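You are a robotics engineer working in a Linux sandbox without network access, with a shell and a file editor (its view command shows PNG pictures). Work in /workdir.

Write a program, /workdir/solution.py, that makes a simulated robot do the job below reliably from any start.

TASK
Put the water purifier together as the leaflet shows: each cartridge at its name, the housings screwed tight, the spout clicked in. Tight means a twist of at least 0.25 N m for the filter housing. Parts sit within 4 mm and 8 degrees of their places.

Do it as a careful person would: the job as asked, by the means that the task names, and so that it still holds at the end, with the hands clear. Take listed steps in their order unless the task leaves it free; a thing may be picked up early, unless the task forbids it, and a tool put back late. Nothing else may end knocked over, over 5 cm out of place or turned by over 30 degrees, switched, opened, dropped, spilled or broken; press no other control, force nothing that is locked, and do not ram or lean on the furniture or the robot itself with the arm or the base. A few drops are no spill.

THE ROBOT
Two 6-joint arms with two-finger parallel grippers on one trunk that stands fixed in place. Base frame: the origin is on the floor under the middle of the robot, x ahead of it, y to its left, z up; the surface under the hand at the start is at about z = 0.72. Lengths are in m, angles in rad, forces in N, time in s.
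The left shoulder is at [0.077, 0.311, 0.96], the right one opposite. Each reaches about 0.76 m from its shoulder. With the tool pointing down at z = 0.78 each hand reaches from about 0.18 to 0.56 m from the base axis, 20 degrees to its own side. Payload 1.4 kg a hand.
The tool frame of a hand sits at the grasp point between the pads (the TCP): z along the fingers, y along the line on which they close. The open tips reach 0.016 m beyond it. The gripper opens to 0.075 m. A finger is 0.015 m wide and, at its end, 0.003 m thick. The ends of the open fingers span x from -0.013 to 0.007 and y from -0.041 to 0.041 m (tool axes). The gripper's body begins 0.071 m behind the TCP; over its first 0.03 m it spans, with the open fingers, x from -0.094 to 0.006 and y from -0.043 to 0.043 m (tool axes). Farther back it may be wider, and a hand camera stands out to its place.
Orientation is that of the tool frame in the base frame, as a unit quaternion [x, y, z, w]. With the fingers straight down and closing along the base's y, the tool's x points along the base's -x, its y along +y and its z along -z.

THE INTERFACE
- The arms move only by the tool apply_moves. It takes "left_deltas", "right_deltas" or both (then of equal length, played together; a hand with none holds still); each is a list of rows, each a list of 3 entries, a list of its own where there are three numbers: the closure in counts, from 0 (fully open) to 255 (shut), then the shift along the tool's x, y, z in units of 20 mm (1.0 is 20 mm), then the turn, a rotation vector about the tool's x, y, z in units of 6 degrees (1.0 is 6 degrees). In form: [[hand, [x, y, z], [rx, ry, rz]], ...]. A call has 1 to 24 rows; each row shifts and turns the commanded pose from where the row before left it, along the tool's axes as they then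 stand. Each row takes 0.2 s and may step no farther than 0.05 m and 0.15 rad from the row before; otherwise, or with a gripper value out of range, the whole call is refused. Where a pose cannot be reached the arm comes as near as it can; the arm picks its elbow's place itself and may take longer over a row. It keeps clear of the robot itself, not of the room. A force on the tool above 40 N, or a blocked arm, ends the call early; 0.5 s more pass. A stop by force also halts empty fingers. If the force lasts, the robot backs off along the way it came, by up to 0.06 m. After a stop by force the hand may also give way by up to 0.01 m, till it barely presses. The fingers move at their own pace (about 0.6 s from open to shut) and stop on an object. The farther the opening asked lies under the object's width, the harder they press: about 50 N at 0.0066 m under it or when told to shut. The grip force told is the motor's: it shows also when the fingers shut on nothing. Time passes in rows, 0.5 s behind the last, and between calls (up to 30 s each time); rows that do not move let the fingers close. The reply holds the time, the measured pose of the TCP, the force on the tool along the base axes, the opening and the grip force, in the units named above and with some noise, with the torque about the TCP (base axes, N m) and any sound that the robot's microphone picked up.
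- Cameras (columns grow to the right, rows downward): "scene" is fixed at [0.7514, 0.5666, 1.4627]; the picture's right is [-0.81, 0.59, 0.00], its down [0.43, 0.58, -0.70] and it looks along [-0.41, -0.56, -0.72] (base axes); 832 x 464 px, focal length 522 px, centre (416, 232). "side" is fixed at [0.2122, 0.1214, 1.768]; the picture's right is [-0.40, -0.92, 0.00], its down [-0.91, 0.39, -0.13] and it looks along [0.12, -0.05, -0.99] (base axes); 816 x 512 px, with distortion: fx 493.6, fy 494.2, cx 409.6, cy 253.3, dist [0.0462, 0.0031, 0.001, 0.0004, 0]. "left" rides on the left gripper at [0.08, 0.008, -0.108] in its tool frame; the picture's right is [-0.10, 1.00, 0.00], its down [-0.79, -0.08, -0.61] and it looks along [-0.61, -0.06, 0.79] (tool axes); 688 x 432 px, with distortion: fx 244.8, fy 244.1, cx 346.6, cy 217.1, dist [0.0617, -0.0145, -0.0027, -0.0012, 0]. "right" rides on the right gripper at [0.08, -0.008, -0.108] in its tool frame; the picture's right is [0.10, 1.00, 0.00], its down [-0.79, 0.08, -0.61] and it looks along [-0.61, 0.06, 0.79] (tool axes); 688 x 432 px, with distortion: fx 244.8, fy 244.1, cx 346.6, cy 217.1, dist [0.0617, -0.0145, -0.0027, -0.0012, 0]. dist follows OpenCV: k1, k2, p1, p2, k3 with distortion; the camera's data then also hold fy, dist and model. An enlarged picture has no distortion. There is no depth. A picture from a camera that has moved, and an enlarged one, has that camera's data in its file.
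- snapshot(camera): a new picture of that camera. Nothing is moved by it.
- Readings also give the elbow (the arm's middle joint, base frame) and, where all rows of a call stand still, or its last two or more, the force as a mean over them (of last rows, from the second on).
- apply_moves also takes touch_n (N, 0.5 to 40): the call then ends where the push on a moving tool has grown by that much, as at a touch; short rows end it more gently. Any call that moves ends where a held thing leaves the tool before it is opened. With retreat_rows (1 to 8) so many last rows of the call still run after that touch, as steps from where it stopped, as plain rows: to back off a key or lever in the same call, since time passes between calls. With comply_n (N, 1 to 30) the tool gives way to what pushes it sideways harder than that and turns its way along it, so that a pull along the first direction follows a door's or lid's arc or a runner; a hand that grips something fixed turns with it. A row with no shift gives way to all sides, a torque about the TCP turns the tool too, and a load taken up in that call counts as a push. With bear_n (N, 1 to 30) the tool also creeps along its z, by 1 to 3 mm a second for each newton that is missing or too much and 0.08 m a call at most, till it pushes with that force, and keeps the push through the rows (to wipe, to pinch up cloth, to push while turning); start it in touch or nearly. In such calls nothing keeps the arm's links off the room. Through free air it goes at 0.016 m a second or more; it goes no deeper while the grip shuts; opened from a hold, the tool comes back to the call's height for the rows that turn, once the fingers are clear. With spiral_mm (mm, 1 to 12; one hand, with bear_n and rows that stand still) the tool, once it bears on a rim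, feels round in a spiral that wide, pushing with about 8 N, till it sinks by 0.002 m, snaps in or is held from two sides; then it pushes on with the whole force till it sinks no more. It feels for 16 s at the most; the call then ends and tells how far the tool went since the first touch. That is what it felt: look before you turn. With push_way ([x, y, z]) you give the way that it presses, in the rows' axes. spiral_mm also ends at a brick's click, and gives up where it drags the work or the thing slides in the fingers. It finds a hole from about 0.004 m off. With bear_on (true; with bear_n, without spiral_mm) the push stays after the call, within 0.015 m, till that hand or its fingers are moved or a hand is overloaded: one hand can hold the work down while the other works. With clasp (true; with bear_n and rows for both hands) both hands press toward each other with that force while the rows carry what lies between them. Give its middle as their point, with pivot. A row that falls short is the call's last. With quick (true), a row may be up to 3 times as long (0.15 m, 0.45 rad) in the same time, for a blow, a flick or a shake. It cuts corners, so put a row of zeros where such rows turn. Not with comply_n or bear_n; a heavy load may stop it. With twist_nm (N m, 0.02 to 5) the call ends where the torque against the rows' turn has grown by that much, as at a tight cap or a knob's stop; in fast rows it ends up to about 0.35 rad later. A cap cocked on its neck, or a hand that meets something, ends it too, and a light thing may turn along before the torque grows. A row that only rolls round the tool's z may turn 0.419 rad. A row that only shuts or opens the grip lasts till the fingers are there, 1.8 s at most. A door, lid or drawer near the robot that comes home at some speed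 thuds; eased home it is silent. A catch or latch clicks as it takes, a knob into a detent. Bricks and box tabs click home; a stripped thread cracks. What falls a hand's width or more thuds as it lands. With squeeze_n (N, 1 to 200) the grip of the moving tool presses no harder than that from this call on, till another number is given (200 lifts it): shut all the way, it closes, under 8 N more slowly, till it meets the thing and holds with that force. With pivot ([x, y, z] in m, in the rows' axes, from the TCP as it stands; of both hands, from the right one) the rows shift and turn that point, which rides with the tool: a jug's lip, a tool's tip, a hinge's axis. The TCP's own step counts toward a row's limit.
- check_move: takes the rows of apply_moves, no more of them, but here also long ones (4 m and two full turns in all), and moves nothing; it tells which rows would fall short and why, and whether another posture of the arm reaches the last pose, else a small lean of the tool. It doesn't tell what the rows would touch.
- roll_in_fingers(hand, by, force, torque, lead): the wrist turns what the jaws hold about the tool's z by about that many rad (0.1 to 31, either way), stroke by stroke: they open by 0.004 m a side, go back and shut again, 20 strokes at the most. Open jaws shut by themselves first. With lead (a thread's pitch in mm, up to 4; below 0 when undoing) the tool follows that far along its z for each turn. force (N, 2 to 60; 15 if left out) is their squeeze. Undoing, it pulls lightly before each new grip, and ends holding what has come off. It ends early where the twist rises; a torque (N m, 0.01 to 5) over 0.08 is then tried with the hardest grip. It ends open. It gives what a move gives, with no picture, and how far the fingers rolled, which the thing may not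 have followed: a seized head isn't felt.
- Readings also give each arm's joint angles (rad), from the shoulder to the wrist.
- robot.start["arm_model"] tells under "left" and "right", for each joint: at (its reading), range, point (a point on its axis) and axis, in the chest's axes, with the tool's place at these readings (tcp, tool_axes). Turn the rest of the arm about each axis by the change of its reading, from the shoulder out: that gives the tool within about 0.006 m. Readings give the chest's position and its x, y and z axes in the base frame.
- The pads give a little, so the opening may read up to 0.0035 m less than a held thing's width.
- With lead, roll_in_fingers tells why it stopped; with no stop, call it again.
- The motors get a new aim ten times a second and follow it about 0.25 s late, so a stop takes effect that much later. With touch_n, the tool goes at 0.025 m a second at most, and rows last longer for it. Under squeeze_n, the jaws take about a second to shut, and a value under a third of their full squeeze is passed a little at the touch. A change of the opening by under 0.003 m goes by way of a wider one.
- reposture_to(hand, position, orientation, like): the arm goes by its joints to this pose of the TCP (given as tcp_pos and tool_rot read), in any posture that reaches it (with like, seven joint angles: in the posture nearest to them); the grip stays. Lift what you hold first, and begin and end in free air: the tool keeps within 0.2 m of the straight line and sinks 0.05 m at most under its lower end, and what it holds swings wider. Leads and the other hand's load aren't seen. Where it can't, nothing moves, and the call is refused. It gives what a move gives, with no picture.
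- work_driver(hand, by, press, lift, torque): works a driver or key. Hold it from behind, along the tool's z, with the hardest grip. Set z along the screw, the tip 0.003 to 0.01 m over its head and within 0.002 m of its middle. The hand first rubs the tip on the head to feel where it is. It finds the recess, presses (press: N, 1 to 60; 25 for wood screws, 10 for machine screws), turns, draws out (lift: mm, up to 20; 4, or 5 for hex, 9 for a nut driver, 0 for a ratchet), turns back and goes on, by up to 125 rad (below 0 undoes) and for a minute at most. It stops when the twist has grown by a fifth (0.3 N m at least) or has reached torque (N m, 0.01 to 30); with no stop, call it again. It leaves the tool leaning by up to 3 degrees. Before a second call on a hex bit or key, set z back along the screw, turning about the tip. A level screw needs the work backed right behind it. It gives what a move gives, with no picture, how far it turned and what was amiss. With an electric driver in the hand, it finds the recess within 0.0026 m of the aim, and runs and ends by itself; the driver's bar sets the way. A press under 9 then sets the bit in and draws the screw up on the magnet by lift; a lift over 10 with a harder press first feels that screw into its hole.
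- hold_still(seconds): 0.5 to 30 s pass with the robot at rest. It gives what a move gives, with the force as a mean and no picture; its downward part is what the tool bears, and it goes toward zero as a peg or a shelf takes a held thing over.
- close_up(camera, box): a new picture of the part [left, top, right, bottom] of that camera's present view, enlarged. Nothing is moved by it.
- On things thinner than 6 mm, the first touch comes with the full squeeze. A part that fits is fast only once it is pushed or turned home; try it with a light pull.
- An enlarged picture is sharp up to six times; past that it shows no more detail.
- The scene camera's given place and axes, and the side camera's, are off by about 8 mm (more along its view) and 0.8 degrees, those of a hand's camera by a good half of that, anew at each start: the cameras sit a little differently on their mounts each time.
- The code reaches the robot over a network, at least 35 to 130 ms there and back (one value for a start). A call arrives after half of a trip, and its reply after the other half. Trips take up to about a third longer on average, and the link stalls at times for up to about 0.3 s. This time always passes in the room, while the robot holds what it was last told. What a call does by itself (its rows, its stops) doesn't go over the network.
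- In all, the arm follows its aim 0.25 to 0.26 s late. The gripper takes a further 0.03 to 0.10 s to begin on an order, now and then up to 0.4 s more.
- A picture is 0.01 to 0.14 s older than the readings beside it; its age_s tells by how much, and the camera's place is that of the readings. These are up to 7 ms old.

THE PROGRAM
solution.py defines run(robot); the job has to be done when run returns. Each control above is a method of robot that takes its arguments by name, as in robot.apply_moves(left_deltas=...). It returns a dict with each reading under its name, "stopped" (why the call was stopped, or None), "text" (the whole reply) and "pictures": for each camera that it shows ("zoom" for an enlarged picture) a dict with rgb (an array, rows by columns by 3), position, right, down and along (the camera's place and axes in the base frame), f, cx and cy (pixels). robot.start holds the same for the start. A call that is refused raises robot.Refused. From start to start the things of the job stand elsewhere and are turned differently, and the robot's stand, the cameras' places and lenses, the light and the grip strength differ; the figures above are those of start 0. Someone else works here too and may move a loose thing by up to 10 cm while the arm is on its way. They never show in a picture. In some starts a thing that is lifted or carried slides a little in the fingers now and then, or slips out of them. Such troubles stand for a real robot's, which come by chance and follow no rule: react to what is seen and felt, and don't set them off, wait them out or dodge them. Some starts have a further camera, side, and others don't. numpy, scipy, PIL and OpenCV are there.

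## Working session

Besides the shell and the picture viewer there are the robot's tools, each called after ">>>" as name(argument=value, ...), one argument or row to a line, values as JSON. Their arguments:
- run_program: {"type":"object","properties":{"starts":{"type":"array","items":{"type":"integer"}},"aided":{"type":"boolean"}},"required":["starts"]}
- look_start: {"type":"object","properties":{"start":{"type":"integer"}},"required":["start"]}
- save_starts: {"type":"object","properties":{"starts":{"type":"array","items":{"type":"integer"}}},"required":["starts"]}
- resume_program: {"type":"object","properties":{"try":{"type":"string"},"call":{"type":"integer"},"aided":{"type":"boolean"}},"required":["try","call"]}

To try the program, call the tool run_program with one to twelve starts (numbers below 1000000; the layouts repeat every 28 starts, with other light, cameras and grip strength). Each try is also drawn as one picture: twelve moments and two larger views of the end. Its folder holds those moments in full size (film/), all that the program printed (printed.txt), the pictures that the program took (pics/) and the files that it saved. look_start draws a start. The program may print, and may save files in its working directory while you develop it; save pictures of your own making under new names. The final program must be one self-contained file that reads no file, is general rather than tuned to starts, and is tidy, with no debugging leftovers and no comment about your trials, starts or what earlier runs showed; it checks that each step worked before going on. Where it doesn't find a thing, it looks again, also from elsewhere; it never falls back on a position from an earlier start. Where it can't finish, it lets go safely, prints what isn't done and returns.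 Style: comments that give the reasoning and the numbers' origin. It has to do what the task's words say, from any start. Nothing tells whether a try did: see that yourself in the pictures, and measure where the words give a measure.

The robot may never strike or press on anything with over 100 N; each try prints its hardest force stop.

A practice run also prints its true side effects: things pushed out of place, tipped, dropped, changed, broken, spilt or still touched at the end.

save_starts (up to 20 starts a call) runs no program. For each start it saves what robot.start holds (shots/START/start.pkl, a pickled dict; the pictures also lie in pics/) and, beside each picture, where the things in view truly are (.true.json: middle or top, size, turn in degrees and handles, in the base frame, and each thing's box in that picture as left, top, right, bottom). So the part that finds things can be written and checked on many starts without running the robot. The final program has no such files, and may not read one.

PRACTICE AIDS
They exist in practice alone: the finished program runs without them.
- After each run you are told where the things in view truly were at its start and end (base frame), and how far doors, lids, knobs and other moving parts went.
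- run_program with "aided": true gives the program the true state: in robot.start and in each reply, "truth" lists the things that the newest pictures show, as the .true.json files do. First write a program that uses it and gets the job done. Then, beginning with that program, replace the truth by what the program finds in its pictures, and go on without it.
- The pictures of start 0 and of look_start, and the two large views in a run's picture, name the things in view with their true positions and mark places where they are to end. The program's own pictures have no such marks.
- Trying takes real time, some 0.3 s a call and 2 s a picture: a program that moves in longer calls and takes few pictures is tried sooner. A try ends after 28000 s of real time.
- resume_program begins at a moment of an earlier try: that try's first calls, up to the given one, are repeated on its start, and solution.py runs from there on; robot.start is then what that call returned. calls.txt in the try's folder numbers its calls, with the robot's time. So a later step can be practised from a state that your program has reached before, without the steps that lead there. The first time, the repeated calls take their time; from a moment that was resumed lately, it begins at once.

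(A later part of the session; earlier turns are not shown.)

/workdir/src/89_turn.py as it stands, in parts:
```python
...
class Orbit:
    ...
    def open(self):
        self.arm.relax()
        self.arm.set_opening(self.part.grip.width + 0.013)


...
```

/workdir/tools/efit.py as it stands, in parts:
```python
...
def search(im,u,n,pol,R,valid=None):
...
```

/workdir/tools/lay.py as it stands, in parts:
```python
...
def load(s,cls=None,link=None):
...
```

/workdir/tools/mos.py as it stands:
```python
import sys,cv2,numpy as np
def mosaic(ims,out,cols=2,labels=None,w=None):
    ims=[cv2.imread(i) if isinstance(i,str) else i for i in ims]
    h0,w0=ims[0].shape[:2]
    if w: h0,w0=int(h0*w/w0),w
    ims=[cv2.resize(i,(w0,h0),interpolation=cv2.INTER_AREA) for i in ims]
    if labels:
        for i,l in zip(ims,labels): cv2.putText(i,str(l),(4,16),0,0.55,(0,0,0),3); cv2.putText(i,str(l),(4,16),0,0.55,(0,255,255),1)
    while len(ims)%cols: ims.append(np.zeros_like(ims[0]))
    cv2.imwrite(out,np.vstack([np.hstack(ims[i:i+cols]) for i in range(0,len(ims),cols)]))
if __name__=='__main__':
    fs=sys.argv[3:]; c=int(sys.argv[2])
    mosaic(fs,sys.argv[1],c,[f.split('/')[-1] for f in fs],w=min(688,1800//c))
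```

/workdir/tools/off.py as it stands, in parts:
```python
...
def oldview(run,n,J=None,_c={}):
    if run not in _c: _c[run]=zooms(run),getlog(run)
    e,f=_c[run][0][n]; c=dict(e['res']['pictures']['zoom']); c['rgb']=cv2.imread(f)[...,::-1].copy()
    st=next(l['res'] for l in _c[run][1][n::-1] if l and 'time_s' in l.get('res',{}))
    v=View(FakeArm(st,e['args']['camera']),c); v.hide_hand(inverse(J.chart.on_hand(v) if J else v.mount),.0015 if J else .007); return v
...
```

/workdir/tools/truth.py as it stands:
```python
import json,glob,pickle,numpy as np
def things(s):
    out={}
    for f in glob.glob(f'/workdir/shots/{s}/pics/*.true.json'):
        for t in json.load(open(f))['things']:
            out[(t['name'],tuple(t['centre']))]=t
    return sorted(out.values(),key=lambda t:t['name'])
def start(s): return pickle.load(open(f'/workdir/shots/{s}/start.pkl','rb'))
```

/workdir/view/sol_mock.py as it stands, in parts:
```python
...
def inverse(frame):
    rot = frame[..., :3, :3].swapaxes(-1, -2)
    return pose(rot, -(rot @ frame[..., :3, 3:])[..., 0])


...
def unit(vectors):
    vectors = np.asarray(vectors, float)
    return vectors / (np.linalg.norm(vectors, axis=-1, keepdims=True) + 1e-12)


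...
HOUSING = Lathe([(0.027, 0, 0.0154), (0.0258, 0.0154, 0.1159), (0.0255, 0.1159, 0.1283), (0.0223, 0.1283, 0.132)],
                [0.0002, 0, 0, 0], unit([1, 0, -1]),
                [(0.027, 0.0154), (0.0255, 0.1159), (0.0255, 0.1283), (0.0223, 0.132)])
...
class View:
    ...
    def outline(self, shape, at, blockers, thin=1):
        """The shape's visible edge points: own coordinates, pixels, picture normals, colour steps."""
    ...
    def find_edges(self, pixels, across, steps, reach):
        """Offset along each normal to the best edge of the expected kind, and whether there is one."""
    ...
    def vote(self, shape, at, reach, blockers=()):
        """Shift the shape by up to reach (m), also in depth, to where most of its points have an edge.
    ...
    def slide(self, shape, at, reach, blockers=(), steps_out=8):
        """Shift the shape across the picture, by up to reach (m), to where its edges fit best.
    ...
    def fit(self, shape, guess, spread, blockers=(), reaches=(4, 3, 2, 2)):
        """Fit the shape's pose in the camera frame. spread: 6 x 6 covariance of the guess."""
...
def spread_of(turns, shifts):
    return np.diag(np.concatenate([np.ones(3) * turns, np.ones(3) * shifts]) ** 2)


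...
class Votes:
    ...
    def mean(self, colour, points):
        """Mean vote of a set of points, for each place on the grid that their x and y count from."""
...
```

View /workdir/view/a.png

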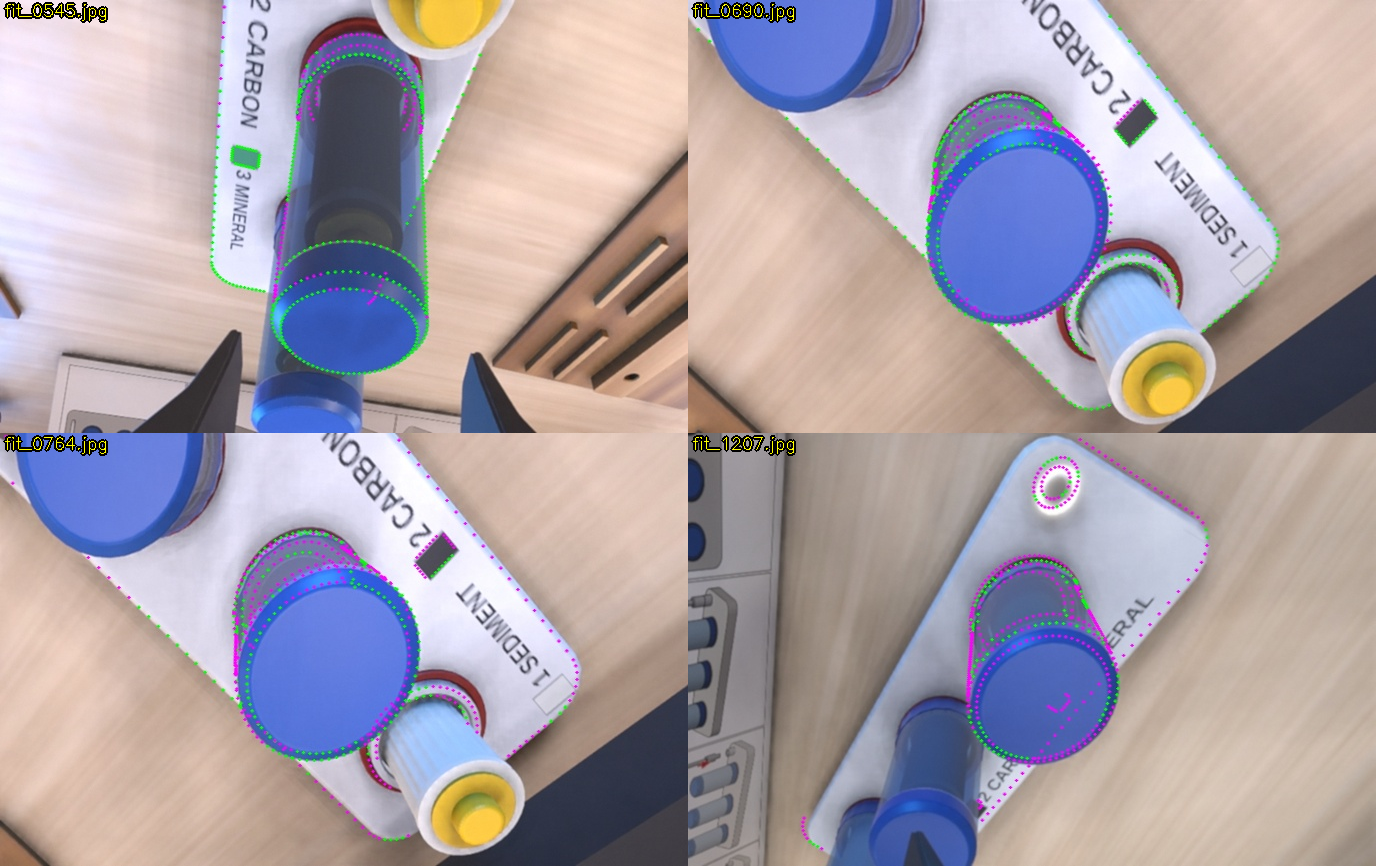

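```bash
cd /workdir; sed -n 352,376p src/20_shapes.py; cat tools/off.py | head -40; sed -n '/def outline/,/def vote/p' src/30_view.py
```

```text
        polygon = np.vstack([self.end, self.outer, self.root, self.inner[::-1]])
        body = np.array([[0.006, -0.05, -0.058], [0.006, 0.05, -0.058], [0.006, 0.05, -0.13], [0.006, -0.05, -0.13]])
        return [self.placed(polygon, -1), self.placed(polygon, 1), body]


BASE, LEAFLET = Base(), Leaflet()
RING = Hoop(0.02415, [(0.0277, 0, 0.005)], [0.00075], unit([-1, 1, 0]))
PLUG = Lathe([(0.005, 0, 0.011), (0.014, 0.011, 0.0142), (0.00735, 0.0142, 0.0274)], [0.0007, 0.0003, 0.0013],
             unit([-1, -1, 2]), details=[(0.00605, 0.0274)])
HOUSING = Lathe([(0.027, 0, 0.0154), (0.0258, 0.0154, 0.1159), (0.0255, 0.1159, 0.1283), (0.0223, 0.1283, 0.132)],
                [0.0002, 0, 0, 0], unit([1, 0, -1]),
                [(0.027, 0.0154), (0.0255, 0.1159), (0.0255, 0.1283), (0.0223, 0.132)])
SPOUT, STORED_SPOUT, SPOUT_FOOT = Spout(), StoredSpout(), Spout(high=0.11)


def cartridge(outline, cap=0.01794, body=0.0174, deep=0.0059, bore=0.0064):
    """Its end caps are glossy and mirror the room, so no colour step is expected at their rims."""
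    marks = [(cap, 0), (cap, deep), (cap, 0.1 - deep), (cap, 0.1), (bore, 0), (bore, 0.1)]
    return Lathe([(cap, 0, deep), (body, deep, 0.1 - deep), (cap, 0.1 - deep, 0.1)], [0] * 3, outline, marks)


CARTRIDGES = {"sediment": cartridge(ANY_STEP), "carbon": cartridge(LIGHTER),
              "mineral": cartridge(unit([1, -1, 0]))}


import sys,glob,pickle,os,numpy as np,cv2,types,importlib.util
sys.path.insert(0,'/workdir/tools')
from mos import mosaic
from truth import things
_src=''.join(open(f).read() for f in sorted(glob.glob('/workdir/src/*.py')))+open('/workdir/tools/harness.py').read()
_f='/workdir/view/sol_%s.py'%os.path.basename(sys.argv[0]).replace('.py','').replace('-','x'); open(_f,'w').write(_src); exec(compile(_src,_f,'exec'),globals())
def getlog(run): return pickle.load(open(f'/workdir/runs/{run}/log.pkl','rb'))
def state_at(run,n):
    return next(l['res'] for l in getlog(run)[n::-1] if l and 'time_s' in l.get('res',{}))
def offline(run,name):
    r=types.SimpleNamespace(start=None,log=[]); J=restore(f'/workdir/runs/{run}/ck_{name}.pkl',r)
    n=int([l for l in open(f'/workdir/runs/{run}/notes.txt') if 'CHECKPOINT '+name+' ' in l][0].split()[0]); J.link.readings=state_at(run,n); return J
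def zooms(run):
    "call number -> picture dict"
    L=getlog(run); E=[l for l in L if l and l['name']=='close_up' and 'res' in l]
    fs=sorted(glob.glob(f'/workdir/runs/{run}/pics/*_zoom.png'),key=lambda f:int(f.split('/')[-1].split('_')[0]))[-len(E):]
    return {e['n']:(e,f) for e,f in zip(E,fs)}
class FakeArm:
    def __init__(s,st,h): s.side=SIDE[h]; s.name=h; s.link=s; s.readings=st
    reading=Arm.reading; q=Arm.q; opening=Arm.opening
def oldview(run,n,J=None,_c={}):
    if run not in _c: _c[run]=zooms(run),getlog(run)
    e,f=_c[run][0][n]; c=dict(e['res']['pictures']['zoom']); c['rgb']=cv2.imread(f)[...,::-1].copy()
    st=next(l['res'] for l in _c[run][1][n::-1] if l and 'time_s' in l.get('res',{}))
    v=View(FakeArm(st,e['args']['camera']),c); v.hide_hand(inverse(J.chart.on_hand(v) if J else v.mount),.0015 if J else .007); return v
def draw(v,items,sc=1):
    im=cv2.resize(v.rgb[...,::-1].copy(),None,fx=sc,fy=sc,interpolation=cv2.INTER_CUBIC).copy()
    for shape,at,*bl in items:
        own,px,ac,st=v.outline(shape,at,bl[0] if bl else ())
        if len(px)==0: continue
        off,ok=v.find_edges(px,ac,st,2); ok&=abs(off)<1.2
        for p,k in zip((px+.5)*sc-.5,ok): cv2.circle(im,tuple((p*8).round().astype(int).tolist()),8,(0,255,0) if k else (255,0,255),-1,cv2.LINE_AA,3)
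    return im
def crop(v,items,at,r,size=400):
    u=v.pixels(at); k=r*v.f/at[2]; sc=int(np.clip(round(size/2/k),1,6)); im=draw(v,items,sc)
    return cv2.resize(cv2.getRectSubPix(im,(int(2*k*sc),)*2,tuple(map(float,(u+.5)*sc))),(size,size),interpolation=cv2.INTER_AREA)
    def outline(self, shape, at, blockers, thin=1):
        """The shape's visible edge points: own coordinates, pixels, picture normals, colour steps."""
        eye = inverse(at)[:3, 3]
        # An outline hardly changes while the eye moves by a fiftieth of its distance.
        if shape not in self.edges or length(eye - self.edges[shape][0]) > 0.02 * shape.distance(eye):
            self.edges[shape] = eye, shape.edges(eye, 4 * shape.distance(eye) / self.f)
        own, tangents, normals, steps = (column[::thin] for column in self.edges[shape][1])
        points = carry(at, own)
        pixels = self.pixels(points)
        along = unit(self.pixels(points + 1e-4 * tangents @ at[:3, :3].T) - pixels)
        out = self.pixels(points + 1e-4 * normals @ at[:3, :3].T) - pixels
        across = np.stack([along[:, 1], -along[:, 0]], 1)
        across *= np.where((across * out).sum(1) < 0, -1, 1)[:, None]
        keep = self.shows(pixels, not isinstance(shape, Fingers)) & (points[:, 2] > 0.02)
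        for where, solids, bore in blockers:
            back, margin = inverse(where), 0.0003 if bore else 0.0012
            keep &= ~pierces(back[:3, 3], carry(back, points), [(r + margin, a, b) for r, a, b in solids], 0, 0.99,
                             max(bore - margin, 0))
        return own[keep], pixels[keep], across[keep], steps[keep]

    def profiles(self, pixels, across, steps, reach, pitch, blur):
        """Offsets along the normals, the slope of the expected kind there, and where it peaks."""
        offsets = np.arange(-reach - pitch, reach + 1.01 * pitch, pitch)
        along = np.stack([-across[:, 1], across[:, 0]], 1)[:, None]
        spots = pixels[:, None] + offsets[:, None] * across[:, None]
        profile = sum(np.split(self.probe(np.vstack([spots + k * along for k in (-1.2, 0, 1.2)]), blur), 3)) / 3
        slope = (profile[:, 2:] - profile[:, :-2]) / (2 * pitch)
        score = expected_part(slope, steps[:, None])
        peak = np.zeros(score.shape, bool)
        # Grain alone gives slopes of up to about 0.01 a pixel.
        peak[:, 1:-1] = (score[:, 1:-1] >= score[:, 2:]) & (score[:, 1:-1] > np.maximum(score[:, :-2], 0.012))
        return offsets[1:-1], score, peak

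    def find_edges(self, pixels, across, steps, reach):
        """Offset along each normal to the best edge of the expected kind, and whether there is one."""
        pitch = max(0.5, reach / 10)
        offsets, score, peak = self.profiles(pixels, across, steps, reach, pitch, reach / 7)
        merit = peak * np.sqrt(np.clip(score, 0, 0.25)) * np.exp(-(offsets / reach) ** 2)
        best, row = np.clip(merit.argmax(1), 1, len(offsets) - 2), np.arange(len(pixels))
        before, top, after = score[row, best - 1], score[row, best], score[row, best + 1]
        vertex = np.clip(0.5 * (before - after) / np.minimum(before - 2 * top + after, -1e-9), -1, 1)
        return offsets[best] + pitch * vertex, merit.max(1) > 0

    def vote(self, shape, at, reach, blockers=()):
```

```bash
cd /workdir; cat > tools/hg.py <<'E'
exec(open('/workdir/tools/off.py').read())
import collections,re
S=collections.defaultdict(list); cases=[]
for run in ['030_start%d'%s for s in(1,2,3,7,8,9,11,12)]:
    F=pickle.load(open(f'runs/{run}/fits.pkl','rb')); N=open(f'runs/{run}/notes.txt').read().split('\n')
    seat={int(t.split()[0]) for t in N if 'examine housing' in t and re.search(r' 0\.82[18]\] ',t)}
    k=0
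    for n,t,at in F:
        kind='held' if 'held housing' in t else 'seat' if 'observe housing' in t and n in seat else None
        if not kind or kind=='held' and n%4: continue
        v=oldview(run,n); st=v.slide(HOUSING,at,.006,())[0] if 'None' in t else at
        f=v.fit(HOUSING,v.vote(HOUSING,st,.003),spread_of(.02,.004))
        if not f or f.support<.5: continue
        if kind=='seat': cases.append((run,n,at))
        own,px,ac,sp=v.outline(HOUSING,f.pose,()); off,ok=v.find_edges(px,ac,sp,2); ok&=abs(off)<1
        eye=inverse(f.pose)[:3,3]; near=(own[:,:2]@unit(eye[:2]))>0
        z=own[:,2]; g=np.select([z<.001,abs(z-.0154)<.0005,z<.0154,z<.1155,z<.1165,z<.128,z<.129],['foot','collartop','collarflank','flank','capbottom','capflank','captop'],'top')
        for name in set(g):
            for nr in(0,1):
                m=(g==name)&((near==nr)|('flank' in name))
                if m.sum()>3 and not('flank' in name and nr): S[kind,name,nr].append((ok[m].mean(),m.sum()))
for k in sorted(S): a=np.array(S[k]); print(k,len(a),'support %.2f (p20 %.2f)'%(a[:,0].mean(),np.percentile(a[:,0],20)),'n %.0f'%a[:,1].mean())
pickle.dump(cases,open('/tmp/seatcases.pkl','wb'))
E
OMP_NUM_THREADS=1 python3 tools/hg.py 2>&1 | tail -32
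```

```text
('held', np.str_('capbottom'), 1) 39 support 0.94 (p20 0.92) n 13
('held', np.str_('captop'), 1) 36 support 0.90 (p20 0.82) n 12
('held', np.str_('collarflank'), 0) 41 support 0.73 (p20 0.62) n 17
('held', np.str_('collartop'), 0) 1 support 0.25 (p20 0.25) n 4
('held', np.str_('collartop'), 1) 41 support 0.86 (p20 0.75) n 36
('held', np.str_('flank'), 0) 41 support 0.68 (p20 0.49) n 51
('held', np.str_('foot'), 0) 1 support 0.64 (p20 0.64) n 36
('held', np.str_('foot'), 1) 40 support 0.64 (p20 0.52) n 29
('held', np.str_('top'), 0) 17 support 0.93 (p20 0.93) n 16
('held', np.str_('top'), 1) 35 support 0.88 (p20 0.85) n 14
('seat', np.str_('capbottom'), 0) 43 support 0.36 (p20 0.20) n 5
('seat', np.str_('capbottom'), 1) 126 support 0.80 (p20 0.69) n 39
('seat', np.str_('capflank'), 0) 126 support 0.76 (p20 0.58) n 11
('seat', np.str_('captop'), 0) 126 support 0.87 (p20 0.81) n 28
('seat', np.str_('captop'), 1) 126 support 0.82 (p20 0.69) n 35
('seat', np.str_('collarflank'), 0) 126 support 0.75 (p20 0.50) n 15
('seat', np.str_('collartop'), 0) 54 support 0.41 (p20 0.25) n 4
('seat', np.str_('collartop'), 1) 126 support 0.83 (p20 0.75) n 36
('seat', np.str_('flank'), 0) 126 support 0.62 (p20 0.47) n 80
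('seat', np.str_('foot'), 1) 126 support 0.68 (p20 0.50) n 30
('seat', np.str_('top'), 0) 126 support 0.79 (p20 0.58) n 34
('seat', np.str_('top'), 1) 126 support 0.69 (p20 0.52) n 35
```

```bash
cd /workdir; wc -l src/*.py; cat tools/mk.sh; cat exp/full.py; cat tools/harness.py; cp -r src src_bak_030
```

```text
   122 src/00_head.py
   289 src/10_arm.py
   376 src/20_shapes.py
   200 src/30_view.py
   166 src/40_map.py
   168 src/50_find.py
    99 src/60_room.py
    89 src/70_parts.py
   175 src/80_eyes.py
   104 src/82_hands.py
   196 src/84_survey.py
   155 src/86_plan.py
   174 src/87_carry.py
   205 src/88_fit.py
   160 src/89_turn.py
    88 src/90_job.py
  2766 total
#!/bin/sh
cd /workdir; cat src/*.py tools/harness.py exp/$1.py > solution.py; python3 -m py_compile solution.py
class Cap(BaseException): pass
def guarded(robot,body,wall=3600,troubles=6):
    import traceback
    robot=Rec(robot); J=Job(Link(robot)); P=Job.persist; C=Link.call
    def persist(s,step,*a):
        try: return P(s,step,*a)
        finally: robot.save()
    def call(s,name,**k):
        if _tm.time()-robot.t0>wall or sum(' TROUBLE ' in t for t in _NOTES)>troubles: raise Cap()
        return C(s,name,**k)
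    Job.persist=persist; Link.call=call
    try: body(J)
    except Cap: note('CAP'); print('CAP')
    except Exception: note('CRASH',traceback.format_exc()); print(traceback.format_exc())
    finally: robot.save(); print('time',J.link.readings['time_s'],'calls',len(robot.log),_NOTES[-1],'cpu',round(_tm.process_time()))
def run(robot): guarded(robot,Job.work,4200,7)
# ---- development harness (not part of the final program)
import pickle as _pk, time as _tm, io as _io, os as _os
np.set_printoptions(precision=2,suppress=True,linewidth=200)
def _strip(r):
    r=dict(r)
    if r.get('pictures'): r['pictures']={k:{a:b for a,b in c.items() if a!='rgb'} for k,c in r['pictures'].items()}
    return r
_REC=[None]; _NOTES=[]; _FITS=[]
class Rec:
    def __init__(s,robot,skip=0):
        s._r=robot; s.start=robot.start; s.Refused=robot.Refused; s.log=[None]*skip+[dict(n=skip,name='start',res=_strip(robot.start))]; s.t0=_tm.time(); _REC[0]=s
    def __getattr__(s,name):
        if name.startswith('_'): raise AttributeError(name)
        def f(**k):
            t=_tm.time()
            try: r=getattr(s._r,name)(**k)
            except s.Refused as e:
                s.log.append(dict(n=len(s.log),name=name,args=k,refused=str(e))); raise
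            s.log.append(dict(n=len(s.log),name=name,args=k,res=_strip(r),wall=_tm.time()-t,t=t-s.t0))
            if r.get('stopped'): note('STOPPED',name,r['stopped'])
            if 'heard' in r.get('text','') or 'sound' in r.get('text',''): note('SOUND',[l for l in r['text'].split('\n') if 'heard' in l or 'sound' in l])
            return r
        return f
    def save(s):
        _pk.dump(s.log,open('log.pkl','wb')); _pk.dump(_FITS,open('fits.pkl','wb')); note('wall',round(_tm.time()-s.t0),'robot',round(sum(l.get('wall',0) for l in s.log if l)))
        open('notes.txt','w').write('\n'.join(_NOTES)+'\n')
def _fmt(a):
    if isinstance(a,(tuple,list)): return '('+' '.join(map(_fmt,a))+')'
    if isinstance(a,(float,np.floating)): return '%.4g'%a
    if isinstance(a,np.ndarray): return np.array2string(a,precision=3 if abs(a).max(initial=0)<1 else 1,suppress_small=True).replace('\n','')
    return str(a)
def note(*a,view=None,shape=None,at=None,screens=()):
    n=len(_REC[0].log)-1 if _REC[0] else 0
    _NOTES.append('%d '%n+' '.join(map(_fmt,a)))
    if not _REC[0]: print(_NOTES[-1])
    if view is not None and _REC[0]:
        if not hasattr(view,'dbg'): view.dbg=view.rgb[...,::-1].copy(); view.dbgn=n
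        own,px,ac,st=view.outline(shape,at,screens); _FITS.append((n,_NOTES[-1],at))
        if len(px):
            off,ok=view.find_edges(px,ac,st,2); ok&=abs(off)<1.2
            for p,k in zip(px,ok): cv2.circle(view.dbg,tuple((p*8).round().astype(int).tolist()),8,(0,255,0) if k else (255,0,255),-1,cv2.LINE_AA,3)
        cv2.imwrite('fit_%04d.jpg'%view.dbgn,view.dbg)
def _named(): return {k:v for k,v in globals().items() if isinstance(v,type) and v.__module__==Rec.__module__ or isinstance(v,(Lathe,Base,Grip))}|{'C'+k:v for k,v in CARTRIDGES.items()}
def checkpoint(job,name):
    names={id(v):k for k,v in _named().items()}; link=job.link
    class P(_pk.Pickler):
        def persistent_id(s,o):
            if o is link: return 'LINK'
            if isinstance(o,np.ndarray) and o.size>50000: return 'NONE'
            return names.get(id(o))
    n=len(_REC[0].log)-1
    with open('ck_%s.pkl'%name,'wb') as f: P(f).dump((job,n))
    note('CHECKPOINT',name,n)
def restore(path,robot):
    link=Link(robot); named=_named()|{'LINK':link,'NONE':None}
    class U(_pk.Unpickler):
        def persistent_load(s,k): return named[k]
    job,n=U(open(path,'rb')).load(); link.robot=Rec(robot,n) if hasattr(robot,'apply_moves') else robot
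    return job
```

```bash
cd /workdir; cat src/88_fit.py src/89_turn.py src/90_job.py
```

```text
# ---------------------------------------------------------------- fitting the parts

# Heights of the fitted parts' feet over the table, from fits to pictures. A housing comes to rest
# on the start of its thread and goes down 7 mm in three turns.
RING_SEAT, CARTRIDGE_SEAT, PLUG_SEAT, SPOUT_SEAT = 0.03, 0.031, 0.1195, 0.032
THREAD_START, HOUSING_SEAT = 0.042, 0.035


def at_height(seat, height):
    return pose(seat[:3, :3], [*seat[:2, 3], height])


class Fitter(Porter):
    """Puts parts on and into the base. Seats and entries are poses on the thing that takes the part."""

    def align(self, arm, part, anchor, entry, height, tolerance, top):
        """Hold the part this high over an entry of the anchor; returns how high it is. Each picture
        shows both, up to top over the part's foot, so the arm's own errors drop out.

        The thin spout is aimed along the arc on which the shoulder alone lowers it, since no other
        joint has to break loose on that way.
        """
        for _ in range(8):
            place, way = self.where(anchor) @ entry, arm.fall(part.in_hand[:3, 3]) if part is self.spout else -Z
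            way = way / -way[2]
            self.settle(arm, self.over(part, shifted(place, -way * height)), part.in_hand[:3, 3], unit(way), 0.7 * tolerance)
            seen = self.look(arm, about_place(place, 0.034, -0.005, height + top), [part, anchor])
            if anchor not in seen and not self.look(arm, None, [anchor]):
                raise Trouble(f"the {anchor.name} is not where it was")
            off = self.offset(part, self.where(anchor) @ entry)
            miss = length(off + way * off[2])
            note("ALIGN", part.name, (off + way * off[2])[:2] * 1e3, off[2] * 1e3, np.degrees(self.where(part)[:2, 2]), len(seen))
            if miss < tolerance and abs(off[2] - height) < 0.0022:
                break
        if miss > 2 * tolerance + 0.0005:
            raise Trouble(f"the {part.name} does not come to rest over its place")
        return off[2]

    def push(self, arm, part, place, depth, **options):
        """Aim the held part this far below a pose; returns how deep it got. The joints are soft
        (0.35 N a mm), so a part that meets a rim is pressed with a few newtons only."""
        self.glide(arm, self.over(part, place, -depth), 0.003, **options)
        note("PUSH", part.name, depth, self.offset(part, place) * 1e3, np.array(arm.reading("wrist_force")))
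        return -self.offset(part, place)[2]

    def insert(self, arm, part, anchor, entry, depth, tolerance, top):
        """Push the held part home, depth below the entry.

        Aimed 12 mm in, a part that stands on the rim reads as under 7 mm in and one that has entered
        as over 9. On the rim it creeps towards the shoulder, so most tries aim a little farther out.
        """
        beyond = np.zeros(3)
        for out in (0.0002, 0.0012, 0, 0.002, -0.001, 0.001, 0, -0.002):
            aside = beyond + out * unit((self.where(part)[:3, 3] - shoulder(arm.side)) * [1, 1, 0])
            aim = shifted(entry, aside @ self.where(anchor)[:3, :3])
            height = self.align(arm, part, anchor, aim, 0.003, tolerance, top)
            if part is self.spout:
                arm.dip((height + 0.004) / -arm.fall(part.in_hand[:3, 3])[2])
            rim = at_height(self.where(part), (self.where(anchor) @ aim)[2, 3])
            if self.push(arm, part, rim, 0.012) > 0.0075:
                for force in (None, -4 * Z):
                    if self.push(arm, part, at_height(self.where(part), rim[2, 3]), depth + 0.001, force=force) > depth - 0.0025:
                        return
            else:
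                beyond = self.depth_error(arm, part, anchor, entry, top)
            self.push(arm, part, at_height(self.where(part), rim[2, 3]), -0.005)
        raise Trouble(f"the {part.name} does not go in")

    def depth_error(self, arm, part, anchor, entry, top):
        """The camera is least sure of how far away a part is. If one that stands on the rim seems
        to be under it (by more than the chamfer's 1.5 mm), it is seen that much too far away."""
        arm.relax()
        self.look(arm, about_place(self.where(anchor) @ entry, 0.034, -0.005, top), [part, anchor])
        under = -self.offset(part, self.where(anchor) @ entry)[2] - 0.0015
        sight = self.offset(part, self.tool(arm) @ self.chart.on_hand(self.lenses[arm]))
        note("UNDER", under * 1e3, self.offset(part, self.where(anchor) @ entry) * 1e3)
        return unit(sight) * np.clip(under, -0.003, 0.006)

    def find_at(self, part, seat, arm=None):
        """Look for a part at a seat: with this arm where it is, then from above until the part is
        seen to sit there. Its mark tells what was found."""
        views, part.mark = [], None
        while len(views) < 3 and not (part.mark and self.sits(part, seat)):
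            points = corners(part.shape, self.base.mark.pose @ seat, 0.015)
            view = self.picture(arm, points) if arm and not views else self.peer(points, views)
            views.append(view)
            if self.observe(view, self.base):
                self.chart.solve()
            place = self.base.mark.pose @ seat
            if part.mark:
                self.observe(view, part)
            else:
                share, mark, fits = self.examine([view], part, part.rivals(place) if part.shape is RING else [place])
                if share > part.shape.plain - 0.06 - 0.04 * len(views):
                    part.mark = mark
                    self.chart.add(view, mark, fits[0][1])
            self.chart.solve()
            view.forget()
        if part is self.spout and self.clicked() and not part.mark:
            # Chrome shows badly, but the catch has told where it is.
            part.mark = resting(SPOUT, self.base.mark.pose @ seat, 0.001)

    def release(self, arm, part, seat):
        self.let_go(arm, part, self.base.mark.pose @ seat)
        self.find_at(part, seat, arm)

    def sits(self, part, seat):
        """The task allows 4 mm and 8 degrees. A plug has up to 2.8 mm of play, with its cartridge's."""
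        if part is self.spout and self.clicked():
            return True
        off = inverse(self.base.mark.pose @ seat) @ part.mark.pose
        note("SITS", part.name, off[:3, 3] * 1e3, np.degrees(off[:2, 2]))
        return length(off[:2, 3]) < (0.0035 if part.shape is PLUG else 0.0025) and abs(off[2, 3]) < 0.0025 and off[2, 2] > 0.9976

    def fitted_at(self, parts, seat):
        return min(parts, key=lambda one: np.inf if one.seat is None else length((one.seat - seat)[:2, 3]))

    def put_ring(self, rings, seat):
        """The ring has 0.6 mm of play and wedges when pushed, so it is let fall from just over the rim."""
        rim = at_height(seat, BASE.neck_top)
        arm, part = self.fetch(rings, [(0, shifted(rim, Z * 0.002))], 0.025)
        self.align(arm, part, self.base, rim, 0.003, 0.0003, 0.012)
        self.release(arm, part, seat)

    def put_cartridge(self, cartridges, seat):
        arm, part = self.fetch(cartridges, [(0, seat)], 0.04)
        self.insert(arm, part, self.base, at_height(seat, BASE.peg_top), BASE.peg_top - CARTRIDGE_SEAT, 0.0006, 0.04)
        arm.relax()
        self.release(arm, part, seat)

    def put_plug(self, plugs, seat):
        """The plug is aimed at the cartridge's own top, which has 1.4 mm of play on the base."""
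        arm, part = self.fetch(plugs, [(0, seat)], 0.03)
        host = self.fitted_at(self.cartridges, seat)
        host.mark = resting(host.shape, self.where(host), 0.002, 0.0003)
        try:
            top = host.shape.height
            self.insert(arm, part, host, pose(at=Z * top), CARTRIDGE_SEAT + top - PLUG_SEAT, 0.0004, 0.03)
            host.seat = inverse(self.base.mark.pose) @ host.mark.pose
        finally:
            host.mark = None
        arm.relax()
        self.release(arm, part, seat)

    def put_housing(self, housings, seat):
        """First over the plug, where there is 5 mm of play, then exactly over the neck."""
        rim, above = at_height(seat, BASE.neck_top), PLUG_SEAT + PLUG.height + 0.011
        arm, part = self.fetch(housings, [(0, at_height(seat, 0.04))], above - 0.04)
        self.settle(arm, self.over(part, self.base.mark.pose @ rim, above - BASE.neck_top), part.in_hand[:3, 3], Z, 0.001)
        self.check_held(arm, part)
        self.settle(arm, self.over(part, self.base.mark.pose @ rim, above - BASE.neck_top), part.in_hand[:3, 3], Z, 0.001)
        for height in (0.07, 0.012):
            if self.push(arm, part, self.base.mark.pose @ rim, -height) < -height - 0.008:
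                raise Trouble("the housing does not go over its cartridge")
        self.align(arm, part, self.base, rim, 0.004, 0.0008, 0.14)
        self.push(arm, part, self.base.mark.pose @ rim, 0.01)
        arm.relax()
        self.release(arm, part, seat)

    def put_spout(self, spouts, seat):
        """It swivels in its socket, so it may go in turned if the hand cannot hold it square."""
        seats = [(abs(yaw), seat @ pose(about_z(yaw))) for yaw in np.radians(np.arange(-180, 180, 15))]
        arm, part = self.fetch(spouts, seats, 0.04)
        self.link.heard = ""
        self.insert(arm, part, self.base, at_height(seat, BASE.socket_top), BASE.socket_top - SPOUT_SEAT, 0.0006, 0.1)
        self.click_in(arm)
        self.release(arm, part, seat @ pose(about_z(self.yaw_on_base(part))))

    def clicked(self):
        """The spout's catch snaps as it takes and pops as it lets go."""
        return self.link.heard.rfind("snap") > self.link.heard.rfind("pop")

    def click_in(self, arm):
        """Press harder and harder until the catch snaps; past 12 N the spout pivots in the fingers."""
        for force in (4, 8, 12):
            if not self.clicked():
                self.glide(arm, shifted(self.tool(arm), -0.002 * Z), 0.003, force=-force * Z)
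                note("CLICK", force, self.clicked(), np.array(arm.reading("wrist_force")))
        arm.relax()
        if not self.clicked():
            raise Trouble("the spout does not click in")

    def yaw_on_base(self, part):
        return heading((inverse(self.base.mark.pose) @ self.where(part))[:3, 0])

    def install(self, parts, seat, put):
        """Have one of these like parts put at the seat, and see it there."""
        lost = [part for part in self.missing() if part in parts]
        if lost:
            # It may have slipped into its place, where a survey does not look.
            self.find_at(lost[0], seat)
        for attempt in range(5):
            loose = [part for part in parts if part.mark or part.holder]
            # A part that is in the hand, or amiss at the seat, has to be dealt with first.
            first = [part for part in loose if part.holder or length(self.offset(part, self.base.mark.pose @ seat)[:2]) < 0.04][:1]
            if first and first[0].mark and self.sits(first[0], seat):
                first[0].seat, first[0].mark = seat @ pose(about_z(self.yaw_on_base(first[0]))), None
                return
            if not first and (attempt or not loose):
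                raise Trouble(f"the {parts[0].name} is not to be seen")
            if attempt < 4:
                put(first or loose, seat)
        raise Trouble(f"the {parts[0].name} does not sit right")


# ---------------------------------------------------------------- turning fitted parts

STEP = math.radians(10)
# Twists (N m) with a margin over the 0.25 that is asked; the reading is good to about 0.05.
ENOUGH, FIRM = 0.31, 0.4


class Orbit:
    """The way of a hand round the axis of a fitted part, by one hold; spin 0 is the part's seat."""

    def __init__(self, job, arm, part, hold):
        self.job, self.arm, self.part, self.hold, self.spin = job, arm, part, hold, None
        self.seat = part.seat

    def tool(self, spin):
        return self.job.base.mark.pose @ self.seat @ pose(about_z(spin)) @ self.hold

    def enter(self, spin):
        """Bring the open hand round the part."""
        job, self.spin = self.job, spin
        way = job.come_near(self.arm, self.part, self.tool(spin), 0.013)
        near = job.tool(self.arm)
        if job.base_moved(self.arm):
            raise Trouble("the base has been moved")
        if length((job.tool(self.arm) - near)[:3, 3]) > 0.025:
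            way = job.come_near(self.arm, self.part, self.tool(spin), 0.013)
        job.close_in(self.arm, self.tool(spin), way)

    def go(self, spin, pace, **options):
        spins = np.linspace(self.spin, spin, 2 + int(abs(spin - self.spin) / STEP))[1:]
        try:
            self.job.glide(self.arm, self.tool(spins), pace, **options)
        finally:
            self.spin = spin + difference(self.job.tool(self.arm), self.tool(spin))[2]

    def close(self, squeeze):
        if not self.job.close_on(self.arm, self.part, squeeze):
            raise Trouble(f"the fingers missed the {self.part.name}")

    def open(self):
        self.arm.relax()
        self.arm.set_opening(self.part.grip.width + 0.013)


class Turner(Fitter):
    """Screws the housings down and swivels the spout."""

    def longest_stroke(self, part):
        """The orbit that needs the fewest strokes with the least strain: its highest and lowest spin,
        and the spin at which the hand comes and goes."""
        for self.brush in (0, 0.004):
            holding, coming, _ = self.table(part, self.where(part), SPINS, (0,), 0.013)
            choices = []
            for arm, hold, spin in zip(*np.nonzero(np.isfinite(coming))):
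                costs = np.roll(holding[arm, hold], -spin)
                ahead, behind = (np.append(side < 2, False).argmin() for side in (costs[1:], costs[:0:-1]))
                strain = np.append(costs[:ahead + 1], costs[len(costs) - behind:]).mean() + part.grip.costs[hold]
                choices.append((12 / (ahead + behind + 0.01) + strain + abs(part.grip.leans[hold]) + 0.1 * coming[arm, hold, spin],
                                arm, hold, STEP * (spin + np.array([ahead, -behind, 0]))))
            if choices and min(choices)[0] < 12:
                cost, arm, hold, spins = min(choices)
                note("ORBIT", self.arms[arm].name, math.degrees(part.grip.leans[hold]), part.grip.costs[hold], np.degrees(spins), cost)
                return Orbit(self, self.arms[arm], part, part.grip.holds[hold]), *spins
        raise Trouble("no hand can turn the housing")

    def twist(self, arm):
        return arm.reading("torque")[2]

    def stroke(self, orbit, end):
        """Turn clockwise, bearing down lightly, to the end or until it gets stiff. Returns whether it did.

        With a squeeze of 30 N the pads slip at about 0.55 N m, well before the thread can strip.
        """
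        part, spin, stiff = orbit.part, orbit.spin, False
        # A housing that is due to be tight gets short strokes, so that the base is never spun round.
        end = max(end, spin - max((3.15 - part.turns) * 2 * math.pi, 0.4))
        orbit.close(30)
        while spin > end + 0.03 and not stiff:
            # The thread has three turns; near their end the twist is felt after each short step.
            step = min(np.clip((2.9 - part.turns) * 2 * math.pi, 0.2, 1.35), spin - end)
            spin, part.turns = spin - step, part.turns + step / (2 * math.pi)
            orbit.go(spin, 0.02, force=-(3 if part.turns < 2.9 else 5) * Z, rest=1)
            note("turn", math.degrees(orbit.spin), np.array(orbit.arm.reading("torque")), np.array(orbit.arm.reading("wrist_force")), orbit.arm.opening)
            # A free housing reads up to 0.16 N m.
            stiff = self.twist(orbit.arm) > 0.28
        orbit.open()
        return stiff

    def test_twist(self, orbit):
        """The twist that the housing stands, tried up to FIRM. The joints' friction shows in the
        torque, so the same turn is first made with open fingers. Bearing down keeps the base still."""
        orbit.go(orbit.spin - 0.08, 0.006)
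        idle, start, most = self.twist(orbit.arm), orbit.spin, 0
        orbit.close(45)
        for angle in (0.04, 0.06, 0.08, 0.1, 0.12, 0.14):
            if most < FIRM:
                orbit.go(start - angle, 0.006, force=-6 * Z)
                most = max(most, self.twist(orbit.arm) - idle)
                note("TIGHT?", angle, math.degrees(orbit.spin - start), idle, np.array(orbit.arm.reading("torque")), np.array(orbit.arm.reading("wrist_force")))
        orbit.open()
        return most

    def tighten(self, seat):
        """Tight is a housing that stands the twist FIRM once or ENOUGH twice, or takes the base along."""
        part = self.fitted_at(self.housings, seat)
        orbit, start, end, door = self.longest_stroke(part)
        orbit.enter(door)
        stiff, proofs, most, before = False, 0, part.turns + 4.2, self.base.mark.pose
        while proofs < 2 and part.turns < most:
            orbit.go(start, 0.02)
            self.look(orbit.arm, None, [self.base])
            if part.turns < 2.5:
                before = self.base.mark.pose
            if stiff or part.turns > 3.14:
                twist = self.test_twist(orbit)
                proofs += (twist > ENOUGH) + (twist > FIRM) + 2 * (difference(before, self.base.mark.pose)[2] > 0.2)
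            if proofs < 2:
                stiff = self.stroke(orbit, end)
                note("STROKE", part.turns * 360, stiff)
        orbit.go(door, 0.02)
        self.back_off(orbit.arm, part)
        if proofs < 2:
            raise Trouble("the housing does not get tight")
        part.seat = at_height(part.seat, HOUSING_SEAT)
        self.find_at(part, part.seat, orbit.arm)
        down, part.mark = part.mark and self.sits(part, part.seat), None
        if not down:
            raise Trouble("the housing is tight but not down on its seal")

    def swivel(self, seat):
        """Turn the spout until its arch points to the labels, within half of the 8 degrees allowed.
        A lift of 2 mm undoes its catch, so the hand bears down and listens."""
        part = self.spout
        for _ in range(6):
            yaw = self.yaw_on_base(part)
            note("SPOUT YAW", math.degrees(yaw))
            if abs(yaw) < math.radians(4) and self.clicked():
                return
            spins = np.linspace(0, -yaw, 2 + int(abs(yaw) / STEP))
            holding, coming, _ = self.table(part, self.where(part), pose(about_z(spins)), (0,), 0.013)
            costs = np.maximum.accumulate(holding, 2) + coming[..., :1] + coming + 8 * abs(spins + yaw)
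            arm, hold, last = np.unravel_index(costs[..., 1:].argmin(), costs[..., 1:].shape)
            if costs[arm, hold, last + 1] == np.inf:
                break
            orbit = Orbit(self, self.arms[arm], part, part.grip.holds[hold])
            note("SWIVEL", orbit.arm.name, hold, np.degrees(spins[last + 1]))
            orbit.enter(0)
            orbit.close(part.grip.squeeze)
            orbit.go(spins[last + 1], 0.008, force=-4 * Z)
            part.seat = part.seat @ pose(about_z(orbit.spin))
            self.click_in(orbit.arm)
            orbit.open()
            self.back_off(orbit.arm, part)
            self.find_at(part, part.seat, orbit.arm)
            if not part.mark or not self.sits(part, seat):
                raise Trouble("the spout is not in its socket")
            part.seat, part.mark = seat @ pose(about_z(self.yaw_on_base(part))), None
        raise Trouble("the spout cannot be turned to the front")


# ---------------------------------------------------------------- the job

class Job(Turner):
    def steps(self):
        """The leaflet's steps; within each, the neck that is hardest to reach comes first."""
        def reach(neck):
            return min(length(carry(self.base.mark.pose, [*BASE.necks[neck], 0]) - shoulder(side)) for side in SIDE.values())

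        necks = sorted(range(3), key=reach, reverse=True) if self.base.mark else range(3)
        steps = []
        for height, put in ((RING_SEAT, self.put_ring), (CARTRIDGE_SEAT, self.put_cartridge),
                            (PLUG_SEAT, self.put_plug), (THREAD_START, self.put_housing)):
            for neck in necks:
                # The labels read sediment, carbon, mineral, towards the socket.
                parts = {RING_SEAT: self.rings, CARTRIDGE_SEAT: self.cartridges[neck:neck + 1],
                         PLUG_SEAT: self.plugs, THREAD_START: self.housings}[height]
                seat = upright(*BASE.necks[neck], height)
                steps.append((f"fit the {parts[0].name} at neck {neck + 1}", self.install, parts, seat, put))
                if parts is self.housings:
                    steps.append((f"tighten the housing at neck {neck + 1}", self.tighten, seat))
        seat = upright(*BASE.socket, SPOUT_SEAT)
        return steps + [("click the spout in", self.install, [self.spout], seat, self.put_spout),
                        ("turn the spout to the front", self.swivel, seat)]

    def free_hands(self):
        """Set down what the hands still hold, and open them. The spout cannot stand, so it is kept."""
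        for arm in self.arms:
            part = self.held_by(arm)
            if part and not self.grips(arm, part):
                part.holder = None
            elif part:
                self.lift(arm, part)
                if part is not self.spout:
                    plan = self.plan([part])
                    self.set_down(arm, part, plan.place, plan.put)
            if not self.held_by(arm) and arm.closure == 255:
                arm.relax()
                arm.set_opening(arm.opening + 0.013)

    def persist(self, step, *arguments):
        """Do a step; after a mishap, free the hands, take stock if need be, and try it another way."""
        self.tried, self.shunned = [], []
        for attempt in range(5):
            try:
                if attempt:
                    self.free_hands()
                    if (self.missing() or attempt > 1) and not self.spout.holder:
                        self.survey()
                return step(*arguments)
            except Trouble as trouble:
                print(f"Mishap: {trouble}.")
                note("TROUBLE", str(trouble))
                self.shunned += self.tried
        raise Trouble("five attempts have failed")

    def put_spout_back(self):
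        arm, part = self.spout.holder, self.spout
        if arm:
            self.travel(arm, part.origin @ pose(at=Z * LIFT) @ inverse(part.in_hand))
            self.push(arm, part, part.origin, 0.001)
            self.let_go(arm, part, part.origin)

    def leave(self):
        for step in (self.free_hands, self.put_spout_back, *(functools.partial(self.park, arm) for arm in self.arms)):
            try:
                step()
            except Trouble as trouble:
                print(f"While clearing away: {trouble}.")

    def work(self):
        to_do = self.steps()
        try:
            self.persist(self.survey)
            to_do = self.steps()
            while to_do:
                note("=====", to_do[0][0], self.link.readings["time_s"])
                self.persist(*to_do[0][1:])
                to_do.pop(0)
        except Trouble as trouble:
            print(f"Giving up: {trouble}.")
        self.leave()
        print("Not done: " + "; ".join(step[0] for step in to_do) + "." if to_do else "The purifier is put together.")


def run(robot):
    Job(Link(robot)).work()
```

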